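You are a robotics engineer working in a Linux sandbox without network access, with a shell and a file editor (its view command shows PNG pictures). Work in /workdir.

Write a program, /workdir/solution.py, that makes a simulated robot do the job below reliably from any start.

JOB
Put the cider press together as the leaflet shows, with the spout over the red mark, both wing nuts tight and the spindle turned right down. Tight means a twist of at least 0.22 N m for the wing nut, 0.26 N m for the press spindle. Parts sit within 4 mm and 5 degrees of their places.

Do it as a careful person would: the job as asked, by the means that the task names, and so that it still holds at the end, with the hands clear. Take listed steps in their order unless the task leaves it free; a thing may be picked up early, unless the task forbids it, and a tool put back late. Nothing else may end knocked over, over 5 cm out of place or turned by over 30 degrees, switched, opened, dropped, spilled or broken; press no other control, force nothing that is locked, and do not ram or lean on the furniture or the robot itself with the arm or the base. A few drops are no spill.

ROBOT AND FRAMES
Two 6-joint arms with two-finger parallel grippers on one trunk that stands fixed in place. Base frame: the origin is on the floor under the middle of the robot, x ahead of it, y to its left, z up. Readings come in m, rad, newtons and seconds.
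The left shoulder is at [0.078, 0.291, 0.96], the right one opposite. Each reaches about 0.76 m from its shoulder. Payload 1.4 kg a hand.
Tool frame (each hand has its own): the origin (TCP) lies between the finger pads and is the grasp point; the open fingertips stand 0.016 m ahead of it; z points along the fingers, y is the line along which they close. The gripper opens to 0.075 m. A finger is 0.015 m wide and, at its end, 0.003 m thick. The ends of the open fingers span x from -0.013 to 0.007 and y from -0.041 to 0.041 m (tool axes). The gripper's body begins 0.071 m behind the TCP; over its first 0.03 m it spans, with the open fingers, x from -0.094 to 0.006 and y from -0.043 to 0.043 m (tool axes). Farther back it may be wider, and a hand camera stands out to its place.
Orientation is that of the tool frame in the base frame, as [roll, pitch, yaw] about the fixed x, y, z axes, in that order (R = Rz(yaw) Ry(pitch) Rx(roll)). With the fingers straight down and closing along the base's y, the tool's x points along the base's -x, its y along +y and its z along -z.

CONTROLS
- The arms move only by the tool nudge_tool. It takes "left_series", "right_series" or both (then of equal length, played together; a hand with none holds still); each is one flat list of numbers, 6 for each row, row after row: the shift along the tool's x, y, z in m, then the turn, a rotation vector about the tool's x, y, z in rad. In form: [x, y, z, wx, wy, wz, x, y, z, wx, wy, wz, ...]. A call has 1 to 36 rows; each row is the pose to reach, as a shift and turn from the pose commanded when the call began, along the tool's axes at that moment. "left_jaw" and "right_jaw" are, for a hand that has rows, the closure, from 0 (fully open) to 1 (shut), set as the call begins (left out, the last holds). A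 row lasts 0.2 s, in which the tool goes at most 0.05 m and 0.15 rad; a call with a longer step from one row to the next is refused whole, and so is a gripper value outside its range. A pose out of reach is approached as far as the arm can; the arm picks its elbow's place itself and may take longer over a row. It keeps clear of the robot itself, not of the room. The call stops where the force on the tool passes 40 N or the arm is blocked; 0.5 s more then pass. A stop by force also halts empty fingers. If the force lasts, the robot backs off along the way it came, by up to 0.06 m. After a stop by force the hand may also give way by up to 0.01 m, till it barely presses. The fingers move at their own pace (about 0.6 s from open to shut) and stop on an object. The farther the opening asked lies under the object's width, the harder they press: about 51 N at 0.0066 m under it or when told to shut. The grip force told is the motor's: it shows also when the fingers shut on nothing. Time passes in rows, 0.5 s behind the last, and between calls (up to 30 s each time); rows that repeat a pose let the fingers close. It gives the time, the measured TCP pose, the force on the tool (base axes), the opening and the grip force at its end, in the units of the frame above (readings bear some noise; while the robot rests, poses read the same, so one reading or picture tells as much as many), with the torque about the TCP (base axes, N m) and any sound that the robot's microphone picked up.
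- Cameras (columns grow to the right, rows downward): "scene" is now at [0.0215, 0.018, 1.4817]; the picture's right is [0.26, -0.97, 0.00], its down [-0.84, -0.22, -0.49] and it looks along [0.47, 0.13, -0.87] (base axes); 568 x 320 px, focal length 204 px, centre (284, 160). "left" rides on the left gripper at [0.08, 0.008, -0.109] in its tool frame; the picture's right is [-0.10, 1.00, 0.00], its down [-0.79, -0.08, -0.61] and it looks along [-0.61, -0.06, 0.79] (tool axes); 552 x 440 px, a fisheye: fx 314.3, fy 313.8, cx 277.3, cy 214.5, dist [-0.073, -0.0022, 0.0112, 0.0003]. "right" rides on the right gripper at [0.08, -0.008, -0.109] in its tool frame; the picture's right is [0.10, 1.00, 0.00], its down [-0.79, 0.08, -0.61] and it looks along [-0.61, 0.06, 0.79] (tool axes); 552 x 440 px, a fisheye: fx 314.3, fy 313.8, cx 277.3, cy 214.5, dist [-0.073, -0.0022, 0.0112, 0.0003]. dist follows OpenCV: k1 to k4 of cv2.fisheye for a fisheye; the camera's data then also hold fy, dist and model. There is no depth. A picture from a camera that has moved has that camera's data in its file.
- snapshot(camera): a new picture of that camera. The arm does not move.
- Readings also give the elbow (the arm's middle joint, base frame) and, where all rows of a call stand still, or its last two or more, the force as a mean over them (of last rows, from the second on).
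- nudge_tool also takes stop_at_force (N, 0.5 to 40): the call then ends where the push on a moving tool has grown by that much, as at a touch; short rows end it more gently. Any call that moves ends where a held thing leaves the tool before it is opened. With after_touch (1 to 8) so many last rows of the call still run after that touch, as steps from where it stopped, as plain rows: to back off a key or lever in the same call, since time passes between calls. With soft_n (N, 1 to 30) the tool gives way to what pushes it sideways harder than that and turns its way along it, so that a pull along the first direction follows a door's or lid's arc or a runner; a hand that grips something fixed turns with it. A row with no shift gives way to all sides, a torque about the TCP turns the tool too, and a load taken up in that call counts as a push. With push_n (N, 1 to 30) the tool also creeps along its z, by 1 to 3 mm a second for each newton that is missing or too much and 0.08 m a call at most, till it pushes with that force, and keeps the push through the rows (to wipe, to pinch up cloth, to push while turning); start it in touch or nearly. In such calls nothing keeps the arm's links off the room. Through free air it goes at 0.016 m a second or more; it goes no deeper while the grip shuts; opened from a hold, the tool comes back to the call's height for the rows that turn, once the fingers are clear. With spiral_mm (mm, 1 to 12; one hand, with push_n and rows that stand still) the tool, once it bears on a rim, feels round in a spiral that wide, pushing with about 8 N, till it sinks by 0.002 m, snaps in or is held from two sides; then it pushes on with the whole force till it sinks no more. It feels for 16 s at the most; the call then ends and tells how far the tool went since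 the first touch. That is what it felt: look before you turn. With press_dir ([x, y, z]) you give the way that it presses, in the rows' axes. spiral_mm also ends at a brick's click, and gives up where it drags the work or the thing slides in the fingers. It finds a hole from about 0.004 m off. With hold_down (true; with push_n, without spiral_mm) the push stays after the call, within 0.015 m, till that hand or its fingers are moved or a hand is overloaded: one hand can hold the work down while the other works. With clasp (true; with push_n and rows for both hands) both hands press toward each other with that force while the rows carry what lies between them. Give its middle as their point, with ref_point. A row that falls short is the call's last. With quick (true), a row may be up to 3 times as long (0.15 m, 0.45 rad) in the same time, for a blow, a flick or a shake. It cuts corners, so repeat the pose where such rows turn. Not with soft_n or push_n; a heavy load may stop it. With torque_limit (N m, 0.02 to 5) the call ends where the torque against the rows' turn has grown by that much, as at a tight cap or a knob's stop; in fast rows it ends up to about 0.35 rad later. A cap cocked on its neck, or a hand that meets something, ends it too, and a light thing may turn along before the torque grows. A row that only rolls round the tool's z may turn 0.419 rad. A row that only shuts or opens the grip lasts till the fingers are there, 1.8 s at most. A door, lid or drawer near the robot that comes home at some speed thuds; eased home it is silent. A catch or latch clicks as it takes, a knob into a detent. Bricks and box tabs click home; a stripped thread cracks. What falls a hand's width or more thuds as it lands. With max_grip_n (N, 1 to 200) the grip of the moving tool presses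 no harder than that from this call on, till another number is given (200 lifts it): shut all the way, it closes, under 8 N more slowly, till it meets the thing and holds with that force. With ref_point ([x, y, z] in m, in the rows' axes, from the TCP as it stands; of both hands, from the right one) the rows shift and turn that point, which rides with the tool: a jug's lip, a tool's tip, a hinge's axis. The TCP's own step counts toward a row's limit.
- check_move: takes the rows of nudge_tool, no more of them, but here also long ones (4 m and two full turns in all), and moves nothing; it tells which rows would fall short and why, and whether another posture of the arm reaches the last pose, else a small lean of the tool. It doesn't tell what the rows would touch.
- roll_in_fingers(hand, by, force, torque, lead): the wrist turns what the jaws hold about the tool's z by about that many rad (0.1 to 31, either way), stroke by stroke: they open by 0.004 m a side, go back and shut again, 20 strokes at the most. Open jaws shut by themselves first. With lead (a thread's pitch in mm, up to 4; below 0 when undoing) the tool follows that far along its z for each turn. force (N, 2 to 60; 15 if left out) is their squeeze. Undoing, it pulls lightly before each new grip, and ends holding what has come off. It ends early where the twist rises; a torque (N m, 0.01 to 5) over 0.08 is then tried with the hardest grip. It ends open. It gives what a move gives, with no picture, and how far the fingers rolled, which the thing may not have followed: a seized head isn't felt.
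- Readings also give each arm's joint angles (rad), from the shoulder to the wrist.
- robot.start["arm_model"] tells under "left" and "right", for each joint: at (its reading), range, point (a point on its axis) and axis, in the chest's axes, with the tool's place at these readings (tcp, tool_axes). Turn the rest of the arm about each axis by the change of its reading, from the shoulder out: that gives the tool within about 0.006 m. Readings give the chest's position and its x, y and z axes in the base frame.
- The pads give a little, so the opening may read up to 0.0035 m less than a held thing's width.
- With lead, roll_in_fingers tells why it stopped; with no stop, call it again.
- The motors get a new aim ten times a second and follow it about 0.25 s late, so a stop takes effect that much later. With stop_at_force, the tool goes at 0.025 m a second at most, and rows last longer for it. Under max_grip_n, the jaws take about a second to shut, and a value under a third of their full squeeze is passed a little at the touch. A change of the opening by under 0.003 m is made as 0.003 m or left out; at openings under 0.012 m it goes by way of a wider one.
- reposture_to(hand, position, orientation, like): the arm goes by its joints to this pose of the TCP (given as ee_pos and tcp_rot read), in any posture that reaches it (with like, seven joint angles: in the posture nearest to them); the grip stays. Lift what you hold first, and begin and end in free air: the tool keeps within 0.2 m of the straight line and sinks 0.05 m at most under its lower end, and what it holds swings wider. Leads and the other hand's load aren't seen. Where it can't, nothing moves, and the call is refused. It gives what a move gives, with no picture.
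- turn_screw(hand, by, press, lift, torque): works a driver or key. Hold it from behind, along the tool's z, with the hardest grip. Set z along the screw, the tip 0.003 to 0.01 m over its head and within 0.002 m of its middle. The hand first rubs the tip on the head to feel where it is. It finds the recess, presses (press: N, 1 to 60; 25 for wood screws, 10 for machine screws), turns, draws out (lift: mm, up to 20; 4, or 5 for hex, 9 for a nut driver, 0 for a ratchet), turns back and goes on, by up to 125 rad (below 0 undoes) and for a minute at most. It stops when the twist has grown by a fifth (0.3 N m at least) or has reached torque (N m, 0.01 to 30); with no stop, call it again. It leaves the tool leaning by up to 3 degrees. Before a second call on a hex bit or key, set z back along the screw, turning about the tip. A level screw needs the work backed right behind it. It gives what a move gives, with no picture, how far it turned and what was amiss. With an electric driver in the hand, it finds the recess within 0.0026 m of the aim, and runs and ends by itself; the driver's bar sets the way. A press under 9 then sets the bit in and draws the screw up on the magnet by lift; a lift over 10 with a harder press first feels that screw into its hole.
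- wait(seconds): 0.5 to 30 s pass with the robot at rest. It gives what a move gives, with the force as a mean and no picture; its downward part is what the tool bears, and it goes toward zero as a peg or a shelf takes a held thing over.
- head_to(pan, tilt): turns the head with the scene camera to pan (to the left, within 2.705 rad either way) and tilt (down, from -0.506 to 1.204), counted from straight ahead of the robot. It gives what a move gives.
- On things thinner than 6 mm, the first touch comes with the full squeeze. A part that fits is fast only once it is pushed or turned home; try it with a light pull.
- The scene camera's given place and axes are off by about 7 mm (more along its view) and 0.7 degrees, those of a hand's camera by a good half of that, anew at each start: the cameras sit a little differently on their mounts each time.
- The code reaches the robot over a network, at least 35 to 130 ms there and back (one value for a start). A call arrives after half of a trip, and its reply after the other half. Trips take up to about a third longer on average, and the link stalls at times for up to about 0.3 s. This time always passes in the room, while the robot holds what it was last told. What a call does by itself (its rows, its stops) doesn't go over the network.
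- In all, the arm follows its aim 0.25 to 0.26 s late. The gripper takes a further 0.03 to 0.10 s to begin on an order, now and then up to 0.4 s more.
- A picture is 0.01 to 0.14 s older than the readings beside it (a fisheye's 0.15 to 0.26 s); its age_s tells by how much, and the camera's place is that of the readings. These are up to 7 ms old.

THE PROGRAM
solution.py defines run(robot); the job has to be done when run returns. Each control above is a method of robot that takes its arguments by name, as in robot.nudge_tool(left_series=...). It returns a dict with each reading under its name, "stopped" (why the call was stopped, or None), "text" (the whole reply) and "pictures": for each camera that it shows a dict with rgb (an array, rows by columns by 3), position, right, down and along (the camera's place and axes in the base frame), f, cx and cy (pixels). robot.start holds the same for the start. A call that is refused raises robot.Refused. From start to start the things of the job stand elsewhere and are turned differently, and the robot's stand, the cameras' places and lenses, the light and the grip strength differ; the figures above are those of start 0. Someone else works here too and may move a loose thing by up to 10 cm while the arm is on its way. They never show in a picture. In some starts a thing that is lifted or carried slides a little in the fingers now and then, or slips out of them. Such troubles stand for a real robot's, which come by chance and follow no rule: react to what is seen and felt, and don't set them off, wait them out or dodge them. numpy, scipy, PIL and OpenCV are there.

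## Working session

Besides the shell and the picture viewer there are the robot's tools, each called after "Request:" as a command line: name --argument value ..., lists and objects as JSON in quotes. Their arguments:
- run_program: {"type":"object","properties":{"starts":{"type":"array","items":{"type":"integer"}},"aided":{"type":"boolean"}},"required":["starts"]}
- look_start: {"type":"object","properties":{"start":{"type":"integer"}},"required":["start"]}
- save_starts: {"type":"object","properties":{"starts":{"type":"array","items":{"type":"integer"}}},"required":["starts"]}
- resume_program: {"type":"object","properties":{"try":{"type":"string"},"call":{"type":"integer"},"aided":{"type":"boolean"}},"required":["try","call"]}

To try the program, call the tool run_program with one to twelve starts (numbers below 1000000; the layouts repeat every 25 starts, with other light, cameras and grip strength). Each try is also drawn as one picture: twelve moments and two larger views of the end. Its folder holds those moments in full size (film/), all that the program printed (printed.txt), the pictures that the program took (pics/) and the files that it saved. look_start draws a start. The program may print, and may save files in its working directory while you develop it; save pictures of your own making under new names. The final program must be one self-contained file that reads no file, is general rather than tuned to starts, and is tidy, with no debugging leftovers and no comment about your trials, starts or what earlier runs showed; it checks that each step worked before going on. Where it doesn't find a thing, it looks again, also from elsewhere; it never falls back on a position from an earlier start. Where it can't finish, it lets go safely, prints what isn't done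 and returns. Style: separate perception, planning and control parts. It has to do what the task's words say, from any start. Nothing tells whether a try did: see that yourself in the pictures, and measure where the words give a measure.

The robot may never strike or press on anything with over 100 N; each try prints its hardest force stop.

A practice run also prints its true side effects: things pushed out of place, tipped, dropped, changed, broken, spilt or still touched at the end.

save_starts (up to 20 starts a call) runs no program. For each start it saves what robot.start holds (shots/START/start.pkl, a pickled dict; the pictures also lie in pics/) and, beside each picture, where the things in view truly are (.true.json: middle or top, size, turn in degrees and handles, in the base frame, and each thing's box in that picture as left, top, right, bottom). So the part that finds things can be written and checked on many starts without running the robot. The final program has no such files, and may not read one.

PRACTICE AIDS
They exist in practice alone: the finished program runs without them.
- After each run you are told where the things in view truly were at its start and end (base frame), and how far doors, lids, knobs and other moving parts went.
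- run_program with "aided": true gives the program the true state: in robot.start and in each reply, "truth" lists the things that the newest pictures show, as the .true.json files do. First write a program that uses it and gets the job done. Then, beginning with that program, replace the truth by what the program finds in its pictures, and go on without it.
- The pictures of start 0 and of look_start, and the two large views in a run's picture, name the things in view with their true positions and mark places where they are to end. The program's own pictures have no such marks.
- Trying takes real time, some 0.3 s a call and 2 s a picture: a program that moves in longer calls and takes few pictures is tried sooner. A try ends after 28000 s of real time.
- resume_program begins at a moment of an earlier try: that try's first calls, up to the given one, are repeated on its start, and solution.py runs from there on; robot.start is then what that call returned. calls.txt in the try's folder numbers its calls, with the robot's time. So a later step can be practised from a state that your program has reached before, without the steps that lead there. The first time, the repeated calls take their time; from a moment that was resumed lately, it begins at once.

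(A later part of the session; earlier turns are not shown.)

```bash
cd /workdir && ls && cat build.sh && wc -l src/*.py
```

```text
__pycache__
build.sh
cache
dev
old
par.sh
pics
runs
shots
solution.py
src
start0
tools_list.py
view
#!/bin/bash
# ./build.sh [extra files appended]  -> solution.py
cd /workdir; cat src/[0-9]*.py "$@" > solution.py; python3 -m py_compile solution.py
   228 src/00_geometry.py
   364 src/10_models.py
   627 src/20_perception.py
   539 src/30_planning.py
   134 src/40_control.py
   490 src/50_job.py
  2382 total
```

```bash
cd /workdir && cat src/00_geometry.py src/10_models.py
```

```text
import contextlib
import functools
import itertools
from collections import namedtuple

import cv2
import numpy as np
from scipy.spatial import ConvexHull, cKDTree
from scipy.spatial.transform import Rotation

TABLE = 0.74
EX, EY, EZ = np.eye(3)
DEG = np.pi / 180


class Trouble(Exception):
    """A step didn't work out. The things named with it are no longer where they were thought to be."""

    def __init__(self, what, *lost, tries=1):
        super().__init__(what)
        self.lost, self.tries = lost, tries     # a grave trouble counts as several tries


# ======================================================================== geometry
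# Poses are 4 x 4 matrices; all helpers also take stacks of them.

def pose(R=np.eye(3), p=(0, 0, 0)):
    R, p = np.asarray(R), np.asarray(p)
    T = np.zeros(np.broadcast_shapes(R.shape[:-2], p.shape[:-1]) + (4, 4))
    T[..., :3, :3], T[..., :3, 3], T[..., 3, 3] = R, p, 1
    return T


def shift(x=0.0, y=0.0, z=0.0):
    return pose(p=np.stack(np.broadcast_arrays(x, y, z), -1))


def rotation(vector):
    vector = np.array(vector, float)
    return Rotation.from_rotvec(vector.reshape(-1, 3)).as_matrix().reshape(vector.shape + (3,))


def turn(axis, angle):
    return pose(rotation(np.multiply.outer(angle, axis)))


def upright(x, y, z, yaw):
    return shift(x, y, z) @ turn(EZ, yaw)


def inv(T):
    R = np.swapaxes(T[..., :3, :3], -1, -2)
    return pose(R, -(R @ T[..., :3, 3:])[..., 0])


def from_twist(v):
    v = np.asarray(v, float)
    return pose(rotation(v[..., 3:]), v[..., :3])


def to_twist(T):
    w = Rotation.from_matrix(T[..., :3, :3].reshape(-1, 3, 3)).as_rotvec()
    return np.concatenate([T[..., :3, 3], w.reshape(T.shape[:-2] + (3,))], -1)


def adjoint(T):
    R = T[:3, :3]
    return np.block([[R, np.cross(T[:3, 3], R.T).T], [np.zeros((3, 3)), R]])


def apply(T, X):
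    moved = np.asarray(X) @ np.swapaxes(T[..., :3, :3], -1, -2)
    return moved + (T[:3, 3] if T.ndim == 2 else T[..., None, :3, 3])


def norm(v):
    return np.sqrt((np.asarray(v) ** 2).sum(-1))


def unit(v):
    return v / (norm(v)[..., None] + 1e-12)


def wrap(angle, period=2 * np.pi):
    return (angle + period / 2) % period - period / 2


def yaw_of(T):
    return np.arctan2(T[..., 1, 0], T[..., 0, 0])


def tilt_of(T):
    return np.arccos(np.clip(T[..., 2, 2], -1, 1))


def tipped(T):
    return tilt_of(T) > 0.5


def between(A, B, share):
    """Poses on the straight way from A to B."""
    return A @ from_twist(np.multiply.outer(share, to_twist(inv(A) @ B)))


def gap(A, B):
    """The distance and the angle between two poses."""
    twist = to_twist(inv(A) @ B)
    return norm(twist[..., :3]), norm(twist[..., 3:])


def matrix_root(covariance):
    values, vectors = np.linalg.eigh(covariance)
    return vectors * np.sqrt(np.maximum(values, 0))


class Shape:
    """A rigid model: edges to match in pictures, and solids that hide things and stand in the way."""

    def __init__(self, spacing):
        self.spacing = spacing
        self.samples = np.zeros((0, 4, 3))      # point, tangent and the normals of the two faces
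        self.hulls, self.cylinders = [], []
        self.telltale = None                    # the middle of a small feature that alone shows which way it faces

    def _add(self, *columns):
        self.samples = np.vstack([self.samples, np.stack(np.broadcast_arrays(*columns), 1)])

    def _steps(self, length):
        count = max(2, int(round(length / self.spacing)))
        return (np.arange(count) + 0.5) / count

    def line(self, a, b, n1, n2=None):
        a, b = np.asarray(a, float), np.asarray(b, float)
        self._add(a + self._steps(norm(b - a))[:, None] * (b - a), unit(b - a), n1, n1 if n2 is None else n2)

    def circle(self, radius, z, up=1, out=0, at=np.eye(4), span=(0, 2 * np.pi)):
        """An edge between a face that looks up (1) or down (-1) and one that looks out (1) or in (-1); 0 for none."""
        a = span[0] + self._steps(max(radius * (span[1] - span[0]), 10 * self.spacing)) * (span[1] - span[0])
        radial = np.stack([np.cos(a), np.sin(a), 0 * a], 1)
        n1, n2 = (up * EZ if up else out * radial), (out * radial if out else up * EZ)
        R = at[:3, :3].T
        self._add(apply(at, radius * radial + z * EZ), np.cross(EZ, radial) @ R, n1 @ R, n2 @ R)

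    def hull(self, points, edges=True):
        hull = ConvexHull(points)
        self.hulls.append(np.unique(hull.equations.round(7), axis=0))
        normals = hull.equations[:, :3]
        for i, neighbours in enumerate(hull.neighbors if edges else []):
            for corner, j in enumerate(neighbours):
                if j > i and normals[i] @ normals[j] < 0.95:
                    self.line(*hull.points[np.delete(hull.simplices[i], corner)], normals[i], normals[j])

    def prism(self, polygon, z0, z1, at=np.eye(4), edges=True):
        self.hull(apply(at, [(x, y, z) for x, y in polygon for z in (z0, z1)]), edges)

    def box(self, length, width, z0, z1, at=np.eye(4), edges=True):
        self.prism([(i * length / 2, j * width / 2) for i in (-1, 1) for j in (-1, 1)], z0, z1, at, edges)

    def cylinder(self, radius, z0, z1, at=np.eye(4), bore=0.0, ends=(True, True), outline=True):
        self.cylinders.append((at, inv(at), radius, z0, z1, bore, outline))
        for z, up, shown in zip((z0, z1), (-1, 1), ends):
            if shown:
                self.circle(radius, z, up, 1, at)
            if shown and bore:
                self.circle(bore, z, up, 0, at)

    def edges(self, eye):
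        """Points and tangents of the edges that face the eye."""
        X, tangent, n1, n2 = self.samples.transpose(1, 0, 2)
        view = unit(eye - X)
        facing = np.maximum((view * n1).sum(1), (view * n2).sum(1)) > 0.05
        points, tangents = [X[facing]], [tangent[facing]]
        for at, back, radius, z0, z1, _, outline in self.cylinders:
            e = apply(back, eye)
            if outline and norm(e[:2]) > 1.2 * radius:
                z = z0 + self._steps(z1 - z0) * (z1 - z0)
                for a in np.arctan2(e[1], e[0]) + np.array([-1, 1]) * np.arccos(radius / norm(e[:2])):
                    points.append(apply(at, radius * np.array([np.cos(a), np.sin(a), 0]) + z[:, None] * EZ))
                    tangents.append(np.tile(at[:3, 2], (len(z), 1)))
        return np.vstack(points), np.vstack(tangents)

    def hides(self, eye, X, grow=-0.0003):
        """Which of the points lie behind or inside a solid, with the solids grown by that much."""
        hidden = np.zeros(len(X), bool)
        with np.errstate(divide="ignore", invalid="ignore"):
            for planes in self.hulls:
                rate = (X - eye) @ planes[:, :3].T
                t = (grow - planes[:, :3] @ eye - planes[:, 3]) / rate
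                enter, leave = np.where(rate < 0, t, 0).max(1), np.where(rate >= 0, t, 1).min(1)
                hidden |= (enter < leave) & (enter < 1)
            for at, back, radius, z0, z1, bore, _ in self.cylinders:
                e, d = apply(back, eye), (X - eye) @ at[:3, :3]
                a, b, c = (d[:, :2] ** 2).sum(1), d[:, :2] @ e[:2], e[:2] @ e[:2]
                ta, tb = (z0 - grow - e[2]) / d[:, 2], (z1 + grow - e[2]) / d[:, 2]
                root = np.sqrt(b * b - a * (c - (radius + grow) ** 2))
                enter = np.maximum(np.maximum(np.minimum(ta, tb), (-b - root) / a), 0)
                leave = np.minimum(np.minimum(np.maximum(ta, tb), (-b + root) / a), 1)
                hit = enter < leave
                if bore:
                    hit &= np.maximum(*(a * t * t + 2 * b * t + c for t in (enter, leave))) > (bore - grow) ** 2
                hidden |= hit
        return hidden

    def distance(self, X):
        """How far the points are from the solids, at the least; negative inside."""
        least = np.full(len(X), np.inf)
        for planes in self.hulls:
            least = np.minimum(least, (planes[:, :3] @ X.T + planes[:, 3:]).max(0))
        for _, back, radius, z0, z1, bore, _ in self.cylinders:
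            P = apply(back, X)
            side, end = np.maximum(r - radius, bore - r if bore else -1), np.maximum(P[:, 2] - z1, z0 - P[:, 2])
            least = np.minimum(least, np.where((side > 0) & (end > 0), np.hypot(side, end), np.maximum(side, end)))
        return least

    def apart(self, T):
        """How far the model's edges get from all its edges when it is moved so; a symmetry counts for nothing."""
        return cKDTree(self.samples[:, 0]).query(apply(T, self.samples[:, 0]))[0].max()

    def finish(self):
        """Notes the model's extent."""
        points = self.samples[:, 0]
        self.middle = (points.min(0) + points.max(0)) / 2
        self.radius = norm(points - self.middle).max() + 0.002
        sparse = points[np.unique((points / (self.radius / 8)).round(), axis=0, return_index=True)[1]]
        self.bulk = np.vstack([sparse, self.middle + (sparse[::3] - self.middle) * [0.5, 0.5, 1]])
        self.marks = points[[f(points[:, axis]) for axis in range(3) for f in (np.argmin, np.argmax)]]
        return self


# ======================================================================== models
# Each part has its origin in the middle of its underside, with z up.

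BASE_TOP, ROD_X, SHOULDER, ROD_TOP = 0.026, 0.102, 0.182, 0.208
PAN_FLOOR, PAN_RIM, PAN_TOP = 0.004, 0.0763, 0.024
BASKET_RIM, PULP, BASKET_TOP = 0.051, 0.072, 0.090
RIB_Y, BOARD_TOP = 0.020, 0.032
RECESS, BLOCK_TOP, PAD_TOP, BEAM_TOP = 0.016, 0.022, 0.022, 0.018
HUB_FOOT, BAR_Z, SPINDLE_TOP = 0.058, 0.071, 0.082


def frame_shape():
    """The rods stand on the x axis; the red mark is at the -y edge."""
    S = Shape(0.004)
    S.box(0.25, 0.1756, 0, BASE_TOP - 0.0008)
    S.spacing = 0.002
    for s in (-1, 1):
        at = shift(s * ROD_X)
        S.prism([(0.0122 * np.cos(a), 0.0122 * np.sin(a)) for a in np.arange(6) * np.pi / 3], BASE_TOP, 0.030, at)
        S.cylinder(0.0068, 0.030, SHOULDER, at, ends=(False, True))
        S.cylinder(0.004, SHOULDER, ROD_TOP - 0.0014, at, ends=(False, True))
        for t in (-1, 1):
            S.cylinder(0.0042, BASE_TOP, BASE_TOP + 0.0045, shift(s * 0.0592, t * 0.0592), ends=(False, True))
        S.line((s * 0.016, -0.0878, BASE_TOP), (s * 0.016, -0.0726, BASE_TOP), EZ)
    S.line((-0.016, -0.0726, BASE_TOP), (0.016, -0.0726, BASE_TOP), EZ)
    return S


def pan_shape():
    """The spout points along -y."""
    S = Shape(0.005)
    S.cylinder(0.0778, 0, PAN_TOP, bore=0.0747)
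    S.cylinder(0.0747, 0, PAN_FLOOR, ends=(False, False), outline=False)
    S.circle(0.0747, PAN_FLOOR, 0, -1)
    S.spacing = 0.0015
    for a in np.pi / 4 + np.arange(4) * np.pi / 2:
        S.box(0.0072, 0.008, PAN_FLOOR, 0.0112, turn(EZ, a) @ shift(0.0614))
    S.cylinder(0.0063, 0.078, 0.110, shift(z=0.0085) @ turn(EX, np.pi / 2), ends=(False, True))
    S.telltale = (0, -0.097, 0.0085)
    return S


def basket_shape():
    S = Shape(0.004)
    S.cylinder(0.0545, 0, BASKET_TOP - 0.0004, bore=0.0473)
    S.cylinder(0.0473, 0, PULP, ends=(False, False), outline=False)
    S.circle(0.0473, PULP - 0.002, 0, -1)
    for z0, z1 in ((0.0127, 0.0217), (0.059, 0.068)):
        S.cylinder(0.0561, z0, z1, bore=0.0545)
    return S


def board_shape():
    """The origin is the middle of the whole round; the board lies on the +y side of it."""
    S = Shape(0.002)
    radius, gap, top = 0.0452, 0.0012, 0.0137
    a0 = np.arcsin(gap / radius)
    x = radius * np.cos(a0)
    S.prism([(radius * np.cos(a), radius * np.sin(a)) for a in np.linspace(a0, np.pi - a0, 13)], 0, top, edges=False)
    for z, s in ((0, -1), (top, 1)):
        S.circle(radius, z, s, 1, span=(a0, np.pi - a0))
        S.line((-x, gap, z), (x, gap, z), s * EZ, -EY)
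        S.line((s * x, gap, 0), (s * x, gap, top), s * EX, -EY)
    S.box(0.0557, 0.0116, top, BOARD_TOP - 0.0003, shift(0, RIB_Y))
    return S


def block_shape():
    S = Shape(0.002)
    S.box(0.0438, 0.0718, 0, BLOCK_TOP - 0.0003)
    S.circle(0.0163, BLOCK_TOP - 0.0003)
    return S


def pad_shape():
    S = Shape(0.0015)
    S.cylinder(0.0148, 0.0022, 0.0197)
    S.circle(0.0129, PAD_TOP)
    return S


def beam_shape():
    S = Shape(0.004)
    S.box(0.24, 0.0317, 0, BEAM_TOP - 0.0003)
    S.spacing = 0.0015
    for x, radius in ((-ROD_X, 0.0045), (ROD_X, 0.0045), (0, 0.0117), (0, 0.0072)):
        S.circle(radius, BEAM_TOP - 0.0003, at=shift(x))
    return S


def nut_shape():
    """The wings lie along x."""
    S = Shape(0.001)
    S.cylinder(0.0089, 0, 0.0098)
    S.circle(0.0041, 0.0098)
    wing = [(0.0062, 0.002), (0.0089, 0.002), (0.0199, 0.0112), (0.0199, 0.0198), (0.012, 0.0198), (0.0062, 0.0098)]
    for s in (-1, 1):
        S.prism([(s * x, z) for x, z in wing], -0.0025, 0.0025, turn(EX, np.pi / 2))
    return S


def spindle_shape():
    """The origin is the tip; the bar lies along x."""
    S = Shape(0.0015)
    S.cylinder(0.0067, 0.001, HUB_FOOT, ends=(True, False))
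    S.spacing = 0.001
    S.cylinder(0.0128, HUB_FOOT, SPINDLE_TOP - 0.0018)
    S.circle(0.0108, SPINDLE_TOP)
    S.spacing = 0.0015
    for s in (-1, 1):
        S.cylinder(0.0045, 0.013, 0.038, shift(z=BAR_Z) @ turn(EY, s * np.pi / 2), ends=(False, True))
    return S


def rest_shape():
    S = Shape(0.003)
    S.box(0.09, 0.06, 0, 0.0338)
    S.circle(0.0074, 0.0338)
    return S


def leaflet_shape():
    """The origin is the middle of the sheet's foot; the sheet leans back along +y."""
    S = Shape(0.008)
    corners = np.array([(-0.21, 0, 0.002), (0.21, 0, 0.002), (0.21, 0.154, 0.265), (-0.21, 0.154, 0.265)])
    for a, b in zip(corners, np.roll(corners, 1, 0)):
        S.line(a, b, unit(np.array([0, -0.265, 0.154])))
    S.hull(np.vstack([corners, [(-0.21, 0.193, 0), (0.21, 0.193, 0)]]), edges=False)
    return S


def platform_shape():
    """The plate that carries the robot's arms, with their feet and the mast, in the base frame."""
    S = Shape(0.008)
    front, side, top = 0.166, 0.445, 0.845
    S.box(0.4, 2 * side, TABLE, top, shift(front - 0.2), edges=False)
    S.cylinder(0.05, top, 1.35, shift(-0.03), ends=(False, False), outline=False)
    S.line((front, -side, top), (front, side, top), EZ)
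    S.spacing = 0.002
    for s in (-1, 1):
        S.line((0.11, s * side, top), (front, s * side, top), EZ)
        S.cylinder(0.065, top, 1.05, shift(0.06, s * 0.3), ends=(False, False), outline=False)
    return S


SHAPES = {kind: make().finish() for kind, make in dict(
    frame=frame_shape, pan=pan_shape, basket=basket_shape, board=board_shape, block=block_shape, pad=pad_shape,
    beam=beam_shape, nut=nut_shape, spindle=spindle_shape, rest=rest_shape, leaflet=leaflet_shape,
    platform=platform_shape).items()}
ORDER = ("pan", "basket", "board", "block", "pad", "beam", "nut", "spindle")      # as in the leaflet
STACK, VESSELS = ORDER[:5], ORDER[:2]

# The colours that a part shows at some of its points.
PAINT = dict(
    frame=[("red", [(x, -0.08, BASE_TOP) for x in (-0.008, 0, 0.008)]),
           ("wood", [(x, y, BASE_TOP) for x in (-0.1, 0.1) for y in (-0.06, -0.04, 0.04, 0.06)])],
    pan=[("grey", [(x, y, PAN_FLOOR) for x in (-0.03, 0.03) for y in (-0.03, 0.03)])],
    basket=[("wood", [(x, y, PULP) for x in (-0.02, 0.02) for y in (-0.02, 0.02)])],
    board=[("wood", [(x, y, 0.01) for x in (-0.02, 0, 0.02) for y in (0.01, 0.03)])],
    block=[("wood", [(x, y, 0.011) for x in (-0.012, 0.012) for y in (-0.025, 0, 0.025)])],
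    pad=[("grey", [(x, y, 0.011) for x in (-0.006, 0.006) for y in (-0.006, 0.006)])],
    beam=[("red", [(x, 0, 0.009) for x in (-0.08, -0.06, -0.04, 0.04, 0.06, 0.08)])],
    nut=[("grey", [(-0.015, 0, 0.014), (-0.007, 0, 0.006), (0, 0, 0.005), (0.007, 0, 0.006), (0.015, 0, 0.014)])],
    spindle=[("red", [(x, y, BAR_Z) for x in (-0.004, 0.004) for y in (-0.004, 0.004)])],
    rest=[("wood", [(x, y, 0.025) for x in (-0.03, 0.03) for y in (-0.015, 0.015)])],
    leaflet=[("grey", [(x, 0.154 * t, 0.265 * t) for x in np.linspace(-0.2, 0.2, 9) for t in (0.1, 0.5, 0.9)])])

# The share of its edges that a picture shows of a part that is clearly there.
CLEARLY = dict(frame=0.52, pan=0.42, basket=0.48, board=0.57, block=0.62, pad=0.58, beam=0.6, nut=0.42, spindle=0.42,
               rest=0.62, leaflet=0.6)

# How a part may come to lie on the table, other than upright: turned by so many degrees about its x or its y.
TIPPED = dict(basket=[(90, 0)], board=[(90, 0), (126, 0), (180, 0), (-137, 0)], block=[(90, 0), (0, 90)], pad=[(90, 0)],
              beam=[(90, 0)], nut=[(90, 0), (122.5, 0), (180, 0)], spindle=[(84, 0)])


def grounded(kind, turns):
    """The poses of a part that is turned so, touches the plane z = 0 and has its middle over the origin."""
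    shape = SHAPES[kind]
    return np.array([shift(*-apply(T, shape.middle)[:2], -min(apply(T, shape.samples[:, 0])[:, 2].min(), 0)) @ T for T in turns])


def lies_of(kind, share=1.0):
    """The ways in which a part lies on the table: upright, then tipped by that share."""
    return grounded(kind, pose(rotation([(share * x * DEG, share * y * DEG, 0) for x, y in [(0, 0)] + TIPPED.get(kind, [])])))


def all_lies_of(kind):
    """The ways in which a part lies on the table, with one side on something else, or wholly on the frame's base."""
    lies, slants = lies_of(kind), np.array([-28, -14, 14, 28]) * DEG
    slanted = [slant @ pose(lie[:3, :3]) for lie in lies for axis in (EX, EY) for slant in turn(axis, slants)]
    return np.vstack([lies, grounded(kind, slanted), shift(z=BASE_TOP) @ lies])


def propped(kind, T):
    """Whether a part in that lie would need more than the table under it."""
    return (np.abs((shift(z=-TABLE) @ T)[..., None, 2, :] - lies_of(kind)[:, 2]) @ [1, 1, 1, 10]).min(-1) > 0.15


def round_pinches(count, radius, z, width):
    axes = [np.array([np.cos(a), np.sin(a), 0]) for a in np.arange(count) * (2 if radius else 1) * np.pi / count]
    return [(radius * axis + z * EZ, axis, width, 0) for axis in axes]


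# Where a part can be pinched: the point, the line along which the fingers close, the width, and a penalty.
# A LOOSE pinch doesn't hold the part true enough to fit it, and a WEAK one only serves to drag it.
LOOSE, WEAK = 2.0, 5.0
PINCHES = dict(
    pan=round_pinches(24, PAN_RIM, 0.016, 0.003),
    basket=round_pinches(20, BASKET_RIM, 0.082, 0.007),
    board=[((x, RIB_Y, 0.024), EY, 0.012, 15 * abs(x)) for x in (-0.018, -0.009, 0, 0.009, 0.018)]
    + [((0, RIB_Y, 0.026), EX, 0.056, 1.0), ((0, 0.023, 0.006), EY, 0.044, LOOSE)]
    + [((x, y, 0.007), EZ, 0.014, LOOSE) for x, y in ((-0.012, 0.007), (0.012, 0.007), (-0.012, 0.036), (0.012, 0.036))],
    block=[((0, y, 0.012), EX, 0.044, 15 * abs(y)) for y in (-0.02, -0.01, 0, 0.01, 0.02)]
    + [((0, y, 0.014), EX, 0.044, LOOSE) for y in (-0.028, 0.028)]
    + [((x, y, 0.011), EZ, 0.022, LOOSE) for x in (-0.01, 0.01) for y in (-0.024, 0.024)],
    pad=round_pinches(12, 0, 0.016, 0.03),
    beam=[((x, 0, 0.009), EY, 0.032, 20 * abs(x) if abs(x) < 0.05 else WEAK) for x in np.arange(-7, 8) * 0.015]
    + [((0.02, y, 0.009), EZ, 0.018, LOOSE) for y in (-0.006, 0.006)],
    nut=[((0, 0, 0.0055), rotation(a * EZ) @ EY, 0.018, abs(a)) for a in np.arange(-2, 3) * 0.25]
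    + [((0, 0, 0.015), EX, 0.04, 0.2)] + [((0, y, 0.012), EX, 0.04, LOOSE) for y in (-0.002, 0.002)],
    spindle=[((0, 0, SPINDLE_TOP - 0.009), EY, 0.026, 0.3)]
    + [((0, 0, z), rotation(a * EZ) @ EX, 0.014, 0.6 - 8 * z if z > 0.02 else WEAK)
       for z in (0.008, 0.018, 0.028, 0.038, 0.048) for a in np.arange(-3, 4) * 0.2]
    + [((x, 0, BAR_Z), rotation(a * EX) @ EZ, 0.009, LOOSE) for x in (-0.028, 0.028) for a in np.arange(-3, 4) * 0.2])

# How a screw is turned: the pitch, the height over the table at which it is home, and the pinches across its axis,
# each with the fingers' yaw, the height of their lowest corner, how far above that they bear, and the width.
Thread = namedtuple("Thread", "pitch home twists")
THREADS = dict(
    nut=Thread(0.00125, SHOULDER + BEAM_TOP, [(np.pi / 2, 0.009, 0.0065, 0.04)]
               + [(yaw, 0.0035, 0.0045, 0.018) for yaw in np.arange(-2, 3) * 0.17]),
    spindle=Thread(0.005, 0.172, [(yaw, 0.071, 0.006, 0.026) for yaw in np.arange(-3, 4) * 0.17]))

OPEN = 0.075
EYE = (0.08, 0, -0.109)     # about where the camera sits, in the tool's axes
PAD_CORNERS = np.array([(-0.0314, 0, -0.018), (-0.0139, 0, 0.008), (-0.0052, 0, 0.016), (0.0053, 0, 0.016), (0.0053, 0, -0.018)])


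def finger_outline(side, eye):
    """The open fingers as the hand's camera sees them."""
    S = Shape(0.0015)
    inner = list(PAD_CORNERS[:4]) + [(0.0053, 0.0027, 0.016)]
    for finger, thickness in ((-1, (0.0066, 0.0128, 0.0215, 0.0252)), (1, (0.007, 0.0133, 0.022, 0.0268))):
        outer = [(0.0032, y, z) for y, z in zip(thickness, (0, -0.02, -0.04, -0.052))]
        points = (np.array(inner + outer) + OPEN / 2 * EY) * [1, finger if side == "right" else -finger, 1]
            S.line(a, b, unit(eye - a))
    return S.finish()


def gripper_shape(opening):
    S = Shape(0.01)
    waist = [(-0.02, 0, 0), (0.0055, 0, 0), (0.004, 0.007, 0), (-0.02, 0.005, 0)]
    tip = [(x, y, 0.016) for x in (-0.0052, 0.0053) for y in (0, 0.003)] + [(-0.0139, 0, 0.008)]
    root = [(-0.07, 0, -0.065), (0.006, 0, -0.065), (0.004, 0.023, -0.04), (0.004, 0.029, -0.065), (-0.07, 0.027, -0.065)]
    for s, points in itertools.product((-1, 1), (waist + tip, waist + root)):
        S.hull((np.array(points) + opening / 2 * EY) * [1, s, 1], edges=False)
    S.box(0.1, 0.13, -0.2, -0.055, shift(-0.044), edges=False)
    return S


def hand_balls():
    """Balls that fill the shut hand: x, y, z in the tool's axes, radius, and the share of the opening that adds to y."""
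    finger = [(0.0138, 0.0022, (-0.004, 0.003)), (0.007, 0.003, (-0.011, -0.004, 0.003)),
              (-0.003, 0.004, (-0.018, -0.008, 0.002)), (-0.014, 0.006, (-0.024, -0.012, 0)),
              (-0.028, 0.009, (-0.032, -0.017, -0.003)), (-0.044, 0.012, (-0.047, -0.026, -0.006)),
              (-0.058, 0.014, (-0.064, -0.036, -0.008)), (-0.072, 0.016, (-0.088, -0.05, -0.008))]
    balls = [(x, s * r, z, r, s / 2) for z, r, xs in finger for x in xs for s in (-1, 1)]
    balls += [(x, y, -0.092, 0.02, 0) for x in (-0.08, -0.044, -0.008) for y in (-0.032, 0, 0.032)]
    balls += [(-0.083, 0, -0.108, 0.024, 0), (-0.044, 0, -0.125, 0.035, 0), (-0.044, 0, -0.166, 0.04, 0)]
    balls += [(x, 0, -0.128, 0.014, 0) for x in (0.005, 0.03, 0.055)] + [(0.088, 0, -0.12, 0.025, 0)]
    return np.array(balls)


HAND_BALLS = hand_balls()


class Kinematics:
    """One arm: the ideal chain of its readings, and the true one, whose faults are learnt from pictures."""

    LOW = np.array([-2.583, -1.536, 0.035, -1.536, 0.035, -2.059])
    HIGH = np.array([3.019, 2.059, 3.054, 1.536, 3.107, 2.059])
    MASSES = ((1, 1.47, (0, 0, 0.13)), (2, 0.98, (-0.05, 0, 0.12)), (3, 0.47, (0, 0, 0.055)),
              (4, 0.4, (0, 0, 0)), (5, 0.6, (0.01, 0, 0.07)))
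    # joint offsets, joint sag per N m, place of the base, place of the tool, and the slack in the joints
    FAULT_SPREAD = np.r_[0.015, 0.02, 0.025, 0.035, 0.035, 0.045, 0, 0.002, 0.003, 0.01, 0.015, 0.01,
                         [0.004] * 3, 0.012, 0.02, 0.005, [0.0012] * 3, [0.005] * 3,
                         0.002, 0.0015, 0.002, 0.003, 0.0035, 0.004]
    SLACK = slice(24, 30)

    def __init__(self, side):
        self.sign = 1 if side == "left" else -1
        self.base = np.array([0.06, 0.3 * self.sign, 0.96])
        self.axes = np.array([-self.sign * EZ, EY, EY, EY, -self.sign * EX, -self.sign * EZ])
        self.faults = np.zeros(len(self.FAULT_SPREAD))

    def chain(self, q):
        """The six links' frames and the tool's."""
        angles = np.asarray(q) - [0, 0, 0, 0, np.pi / 2, 0]
        steps = (self.base, (0.02, 0, 0), (0, 0, 0.264), (-0.06, 0, 0.245), (0, 0, 0.0739), (0, 0, 0))
        frames = [np.eye(4)]
        for i, step in enumerate(steps):
            frames.append(frames[-1] @ pose(rotation(angles[..., i, None] * self.axes[i]), step))
        return frames[1:] + [frames[-1] @ shift(0.044, 0, 0.1663)]

    def gravity(self, q):
        frames = self.chain(q)
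        weights = [(k, -9.81 * mass * EZ, (frames[k] @ np.r_[centre, 1])[..., :3]) for k, mass, centre in self.MASSES]
        return np.stack([(frames[j][..., :3, :3] @ self.axes[j] * sum(
            np.cross(centre - frames[j][..., :3, 3], force) for k, force, centre in weights if k >= j)).sum(-1)
            for j in range(6)], -1)

    def true_chain(self, q, faults=None):
        f = self.faults if faults is None else faults
        stand = pose(p=self.base) @ from_twist(f[..., 12:18]) @ pose(p=-self.base)
        frames = self.chain(q + f[..., :6] + f[..., 6:12] * self.gravity(q) + f[..., self.SLACK])
        return [stand @ F for F in frames[:-1]] + [stand @ frames[-1] @ from_twist(f[..., 18:24])]

    def balls(self, q, opening):
        """Centres and radii of balls that fill the hand, the wrist and the forearm, and the tool's pose."""
        frames = self.true_chain(q)
        hand = HAND_BALLS[:, :3] + np.multiply.outer(np.multiply.outer(opening, HAND_BALLS[:, 4]), EY)
        wrist = [(0, 0, 0), (-0.05, 0, 0.03), (-0.062, 0, 0.074)]
        forearm = [(-0.06, 0, z) for z in (0.02, 0.08, 0.14, 0.2)]
        centres = [apply(frames[6], hand), apply(frames[3], wrist), apply(frames[2], forearm)]
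        return np.concatenate(centres, -2), np.r_[HAND_BALLS[:, 3], [0.045] * 7], frames[6]

    def ideal_joints(self, T):
        """Joint angles for ideal tool poses, and how far they are from the limits (negative: out of reach)."""
        x, z = T[..., :3, 0], T[..., :3, 2]
        wrist = T[..., :3, 3] - 0.044 * x - 0.1663 * z - self.base
        bearing = np.arctan2(wrist[..., 1], wrist[..., 0])
        out = np.stack([np.cos(bearing), np.sin(bearing), 0 * bearing], -1)
        pitch = wrap(np.arctan2((z * out).sum(-1), z[..., 2]) - 2.6) + 2.6
        ahead = out * np.cos(pitch)[..., None] - EZ * np.sin(pitch)[..., None]
        u = norm(wrist[..., :2]) - 0.02 - 0.0739 * np.sin(pitch)
        w = wrist[..., 2] - 0.0739 * np.cos(pitch)
        upper, fore = 0.264, np.hypot(0.245, 0.06)
        stretch = (u * u + w * w - upper ** 2 - fore ** 2) / (2 * upper * fore)
        bend = np.arccos(np.clip(stretch, -1, 1))
        shoulder = np.arctan2(u, w) - np.arctan2(fore * np.sin(bend), upper + fore * np.cos(bend))
        elbow = bend + np.arctan2(0.06, 0.245)
        q = np.stack([-self.sign * bearing, shoulder, elbow, pitch - shoulder - elbow,
                      np.arccos(np.clip(-self.sign * (z * np.cross(EZ, out)).sum(-1), -1, 1)),
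                      -self.sign * np.arctan2((np.cross(ahead, x) * z).sum(-1), (ahead * x).sum(-1))], -1)
        return q, np.minimum(np.minimum(q - self.LOW, self.HIGH - q).min(-1), 3 * (0.99 - stretch))

    def overhead(self, x, y, z, yaw=None):
        """The tool at that point, as nearly fingers down as the arm gets it there, its camera looking along yaw."""
        bearing = np.arctan2(y - self.base[1], x - self.base[0])
        roll = 0 if yaw is None else yaw - bearing
        T = upright(x, y, z, bearing) @ turn(EY, -np.arange(90) * DEG) @ turn(EZ, roll) @ turn(EY, np.pi)
        return T[np.argmax(self.joints(T, 1)[1] > 0.1)]

    def joints(self, T, rounds=3):
        """Joint readings at which the tool truly has these poses, and their distance from the limits."""
        aim = T
        for _ in range(rounds):
            q, _ = self.ideal_joints(aim)
            aim = T @ inv(self.true_chain(q)[-1]) @ self.chain(q)[-1]
        return self.ideal_joints(aim)
```

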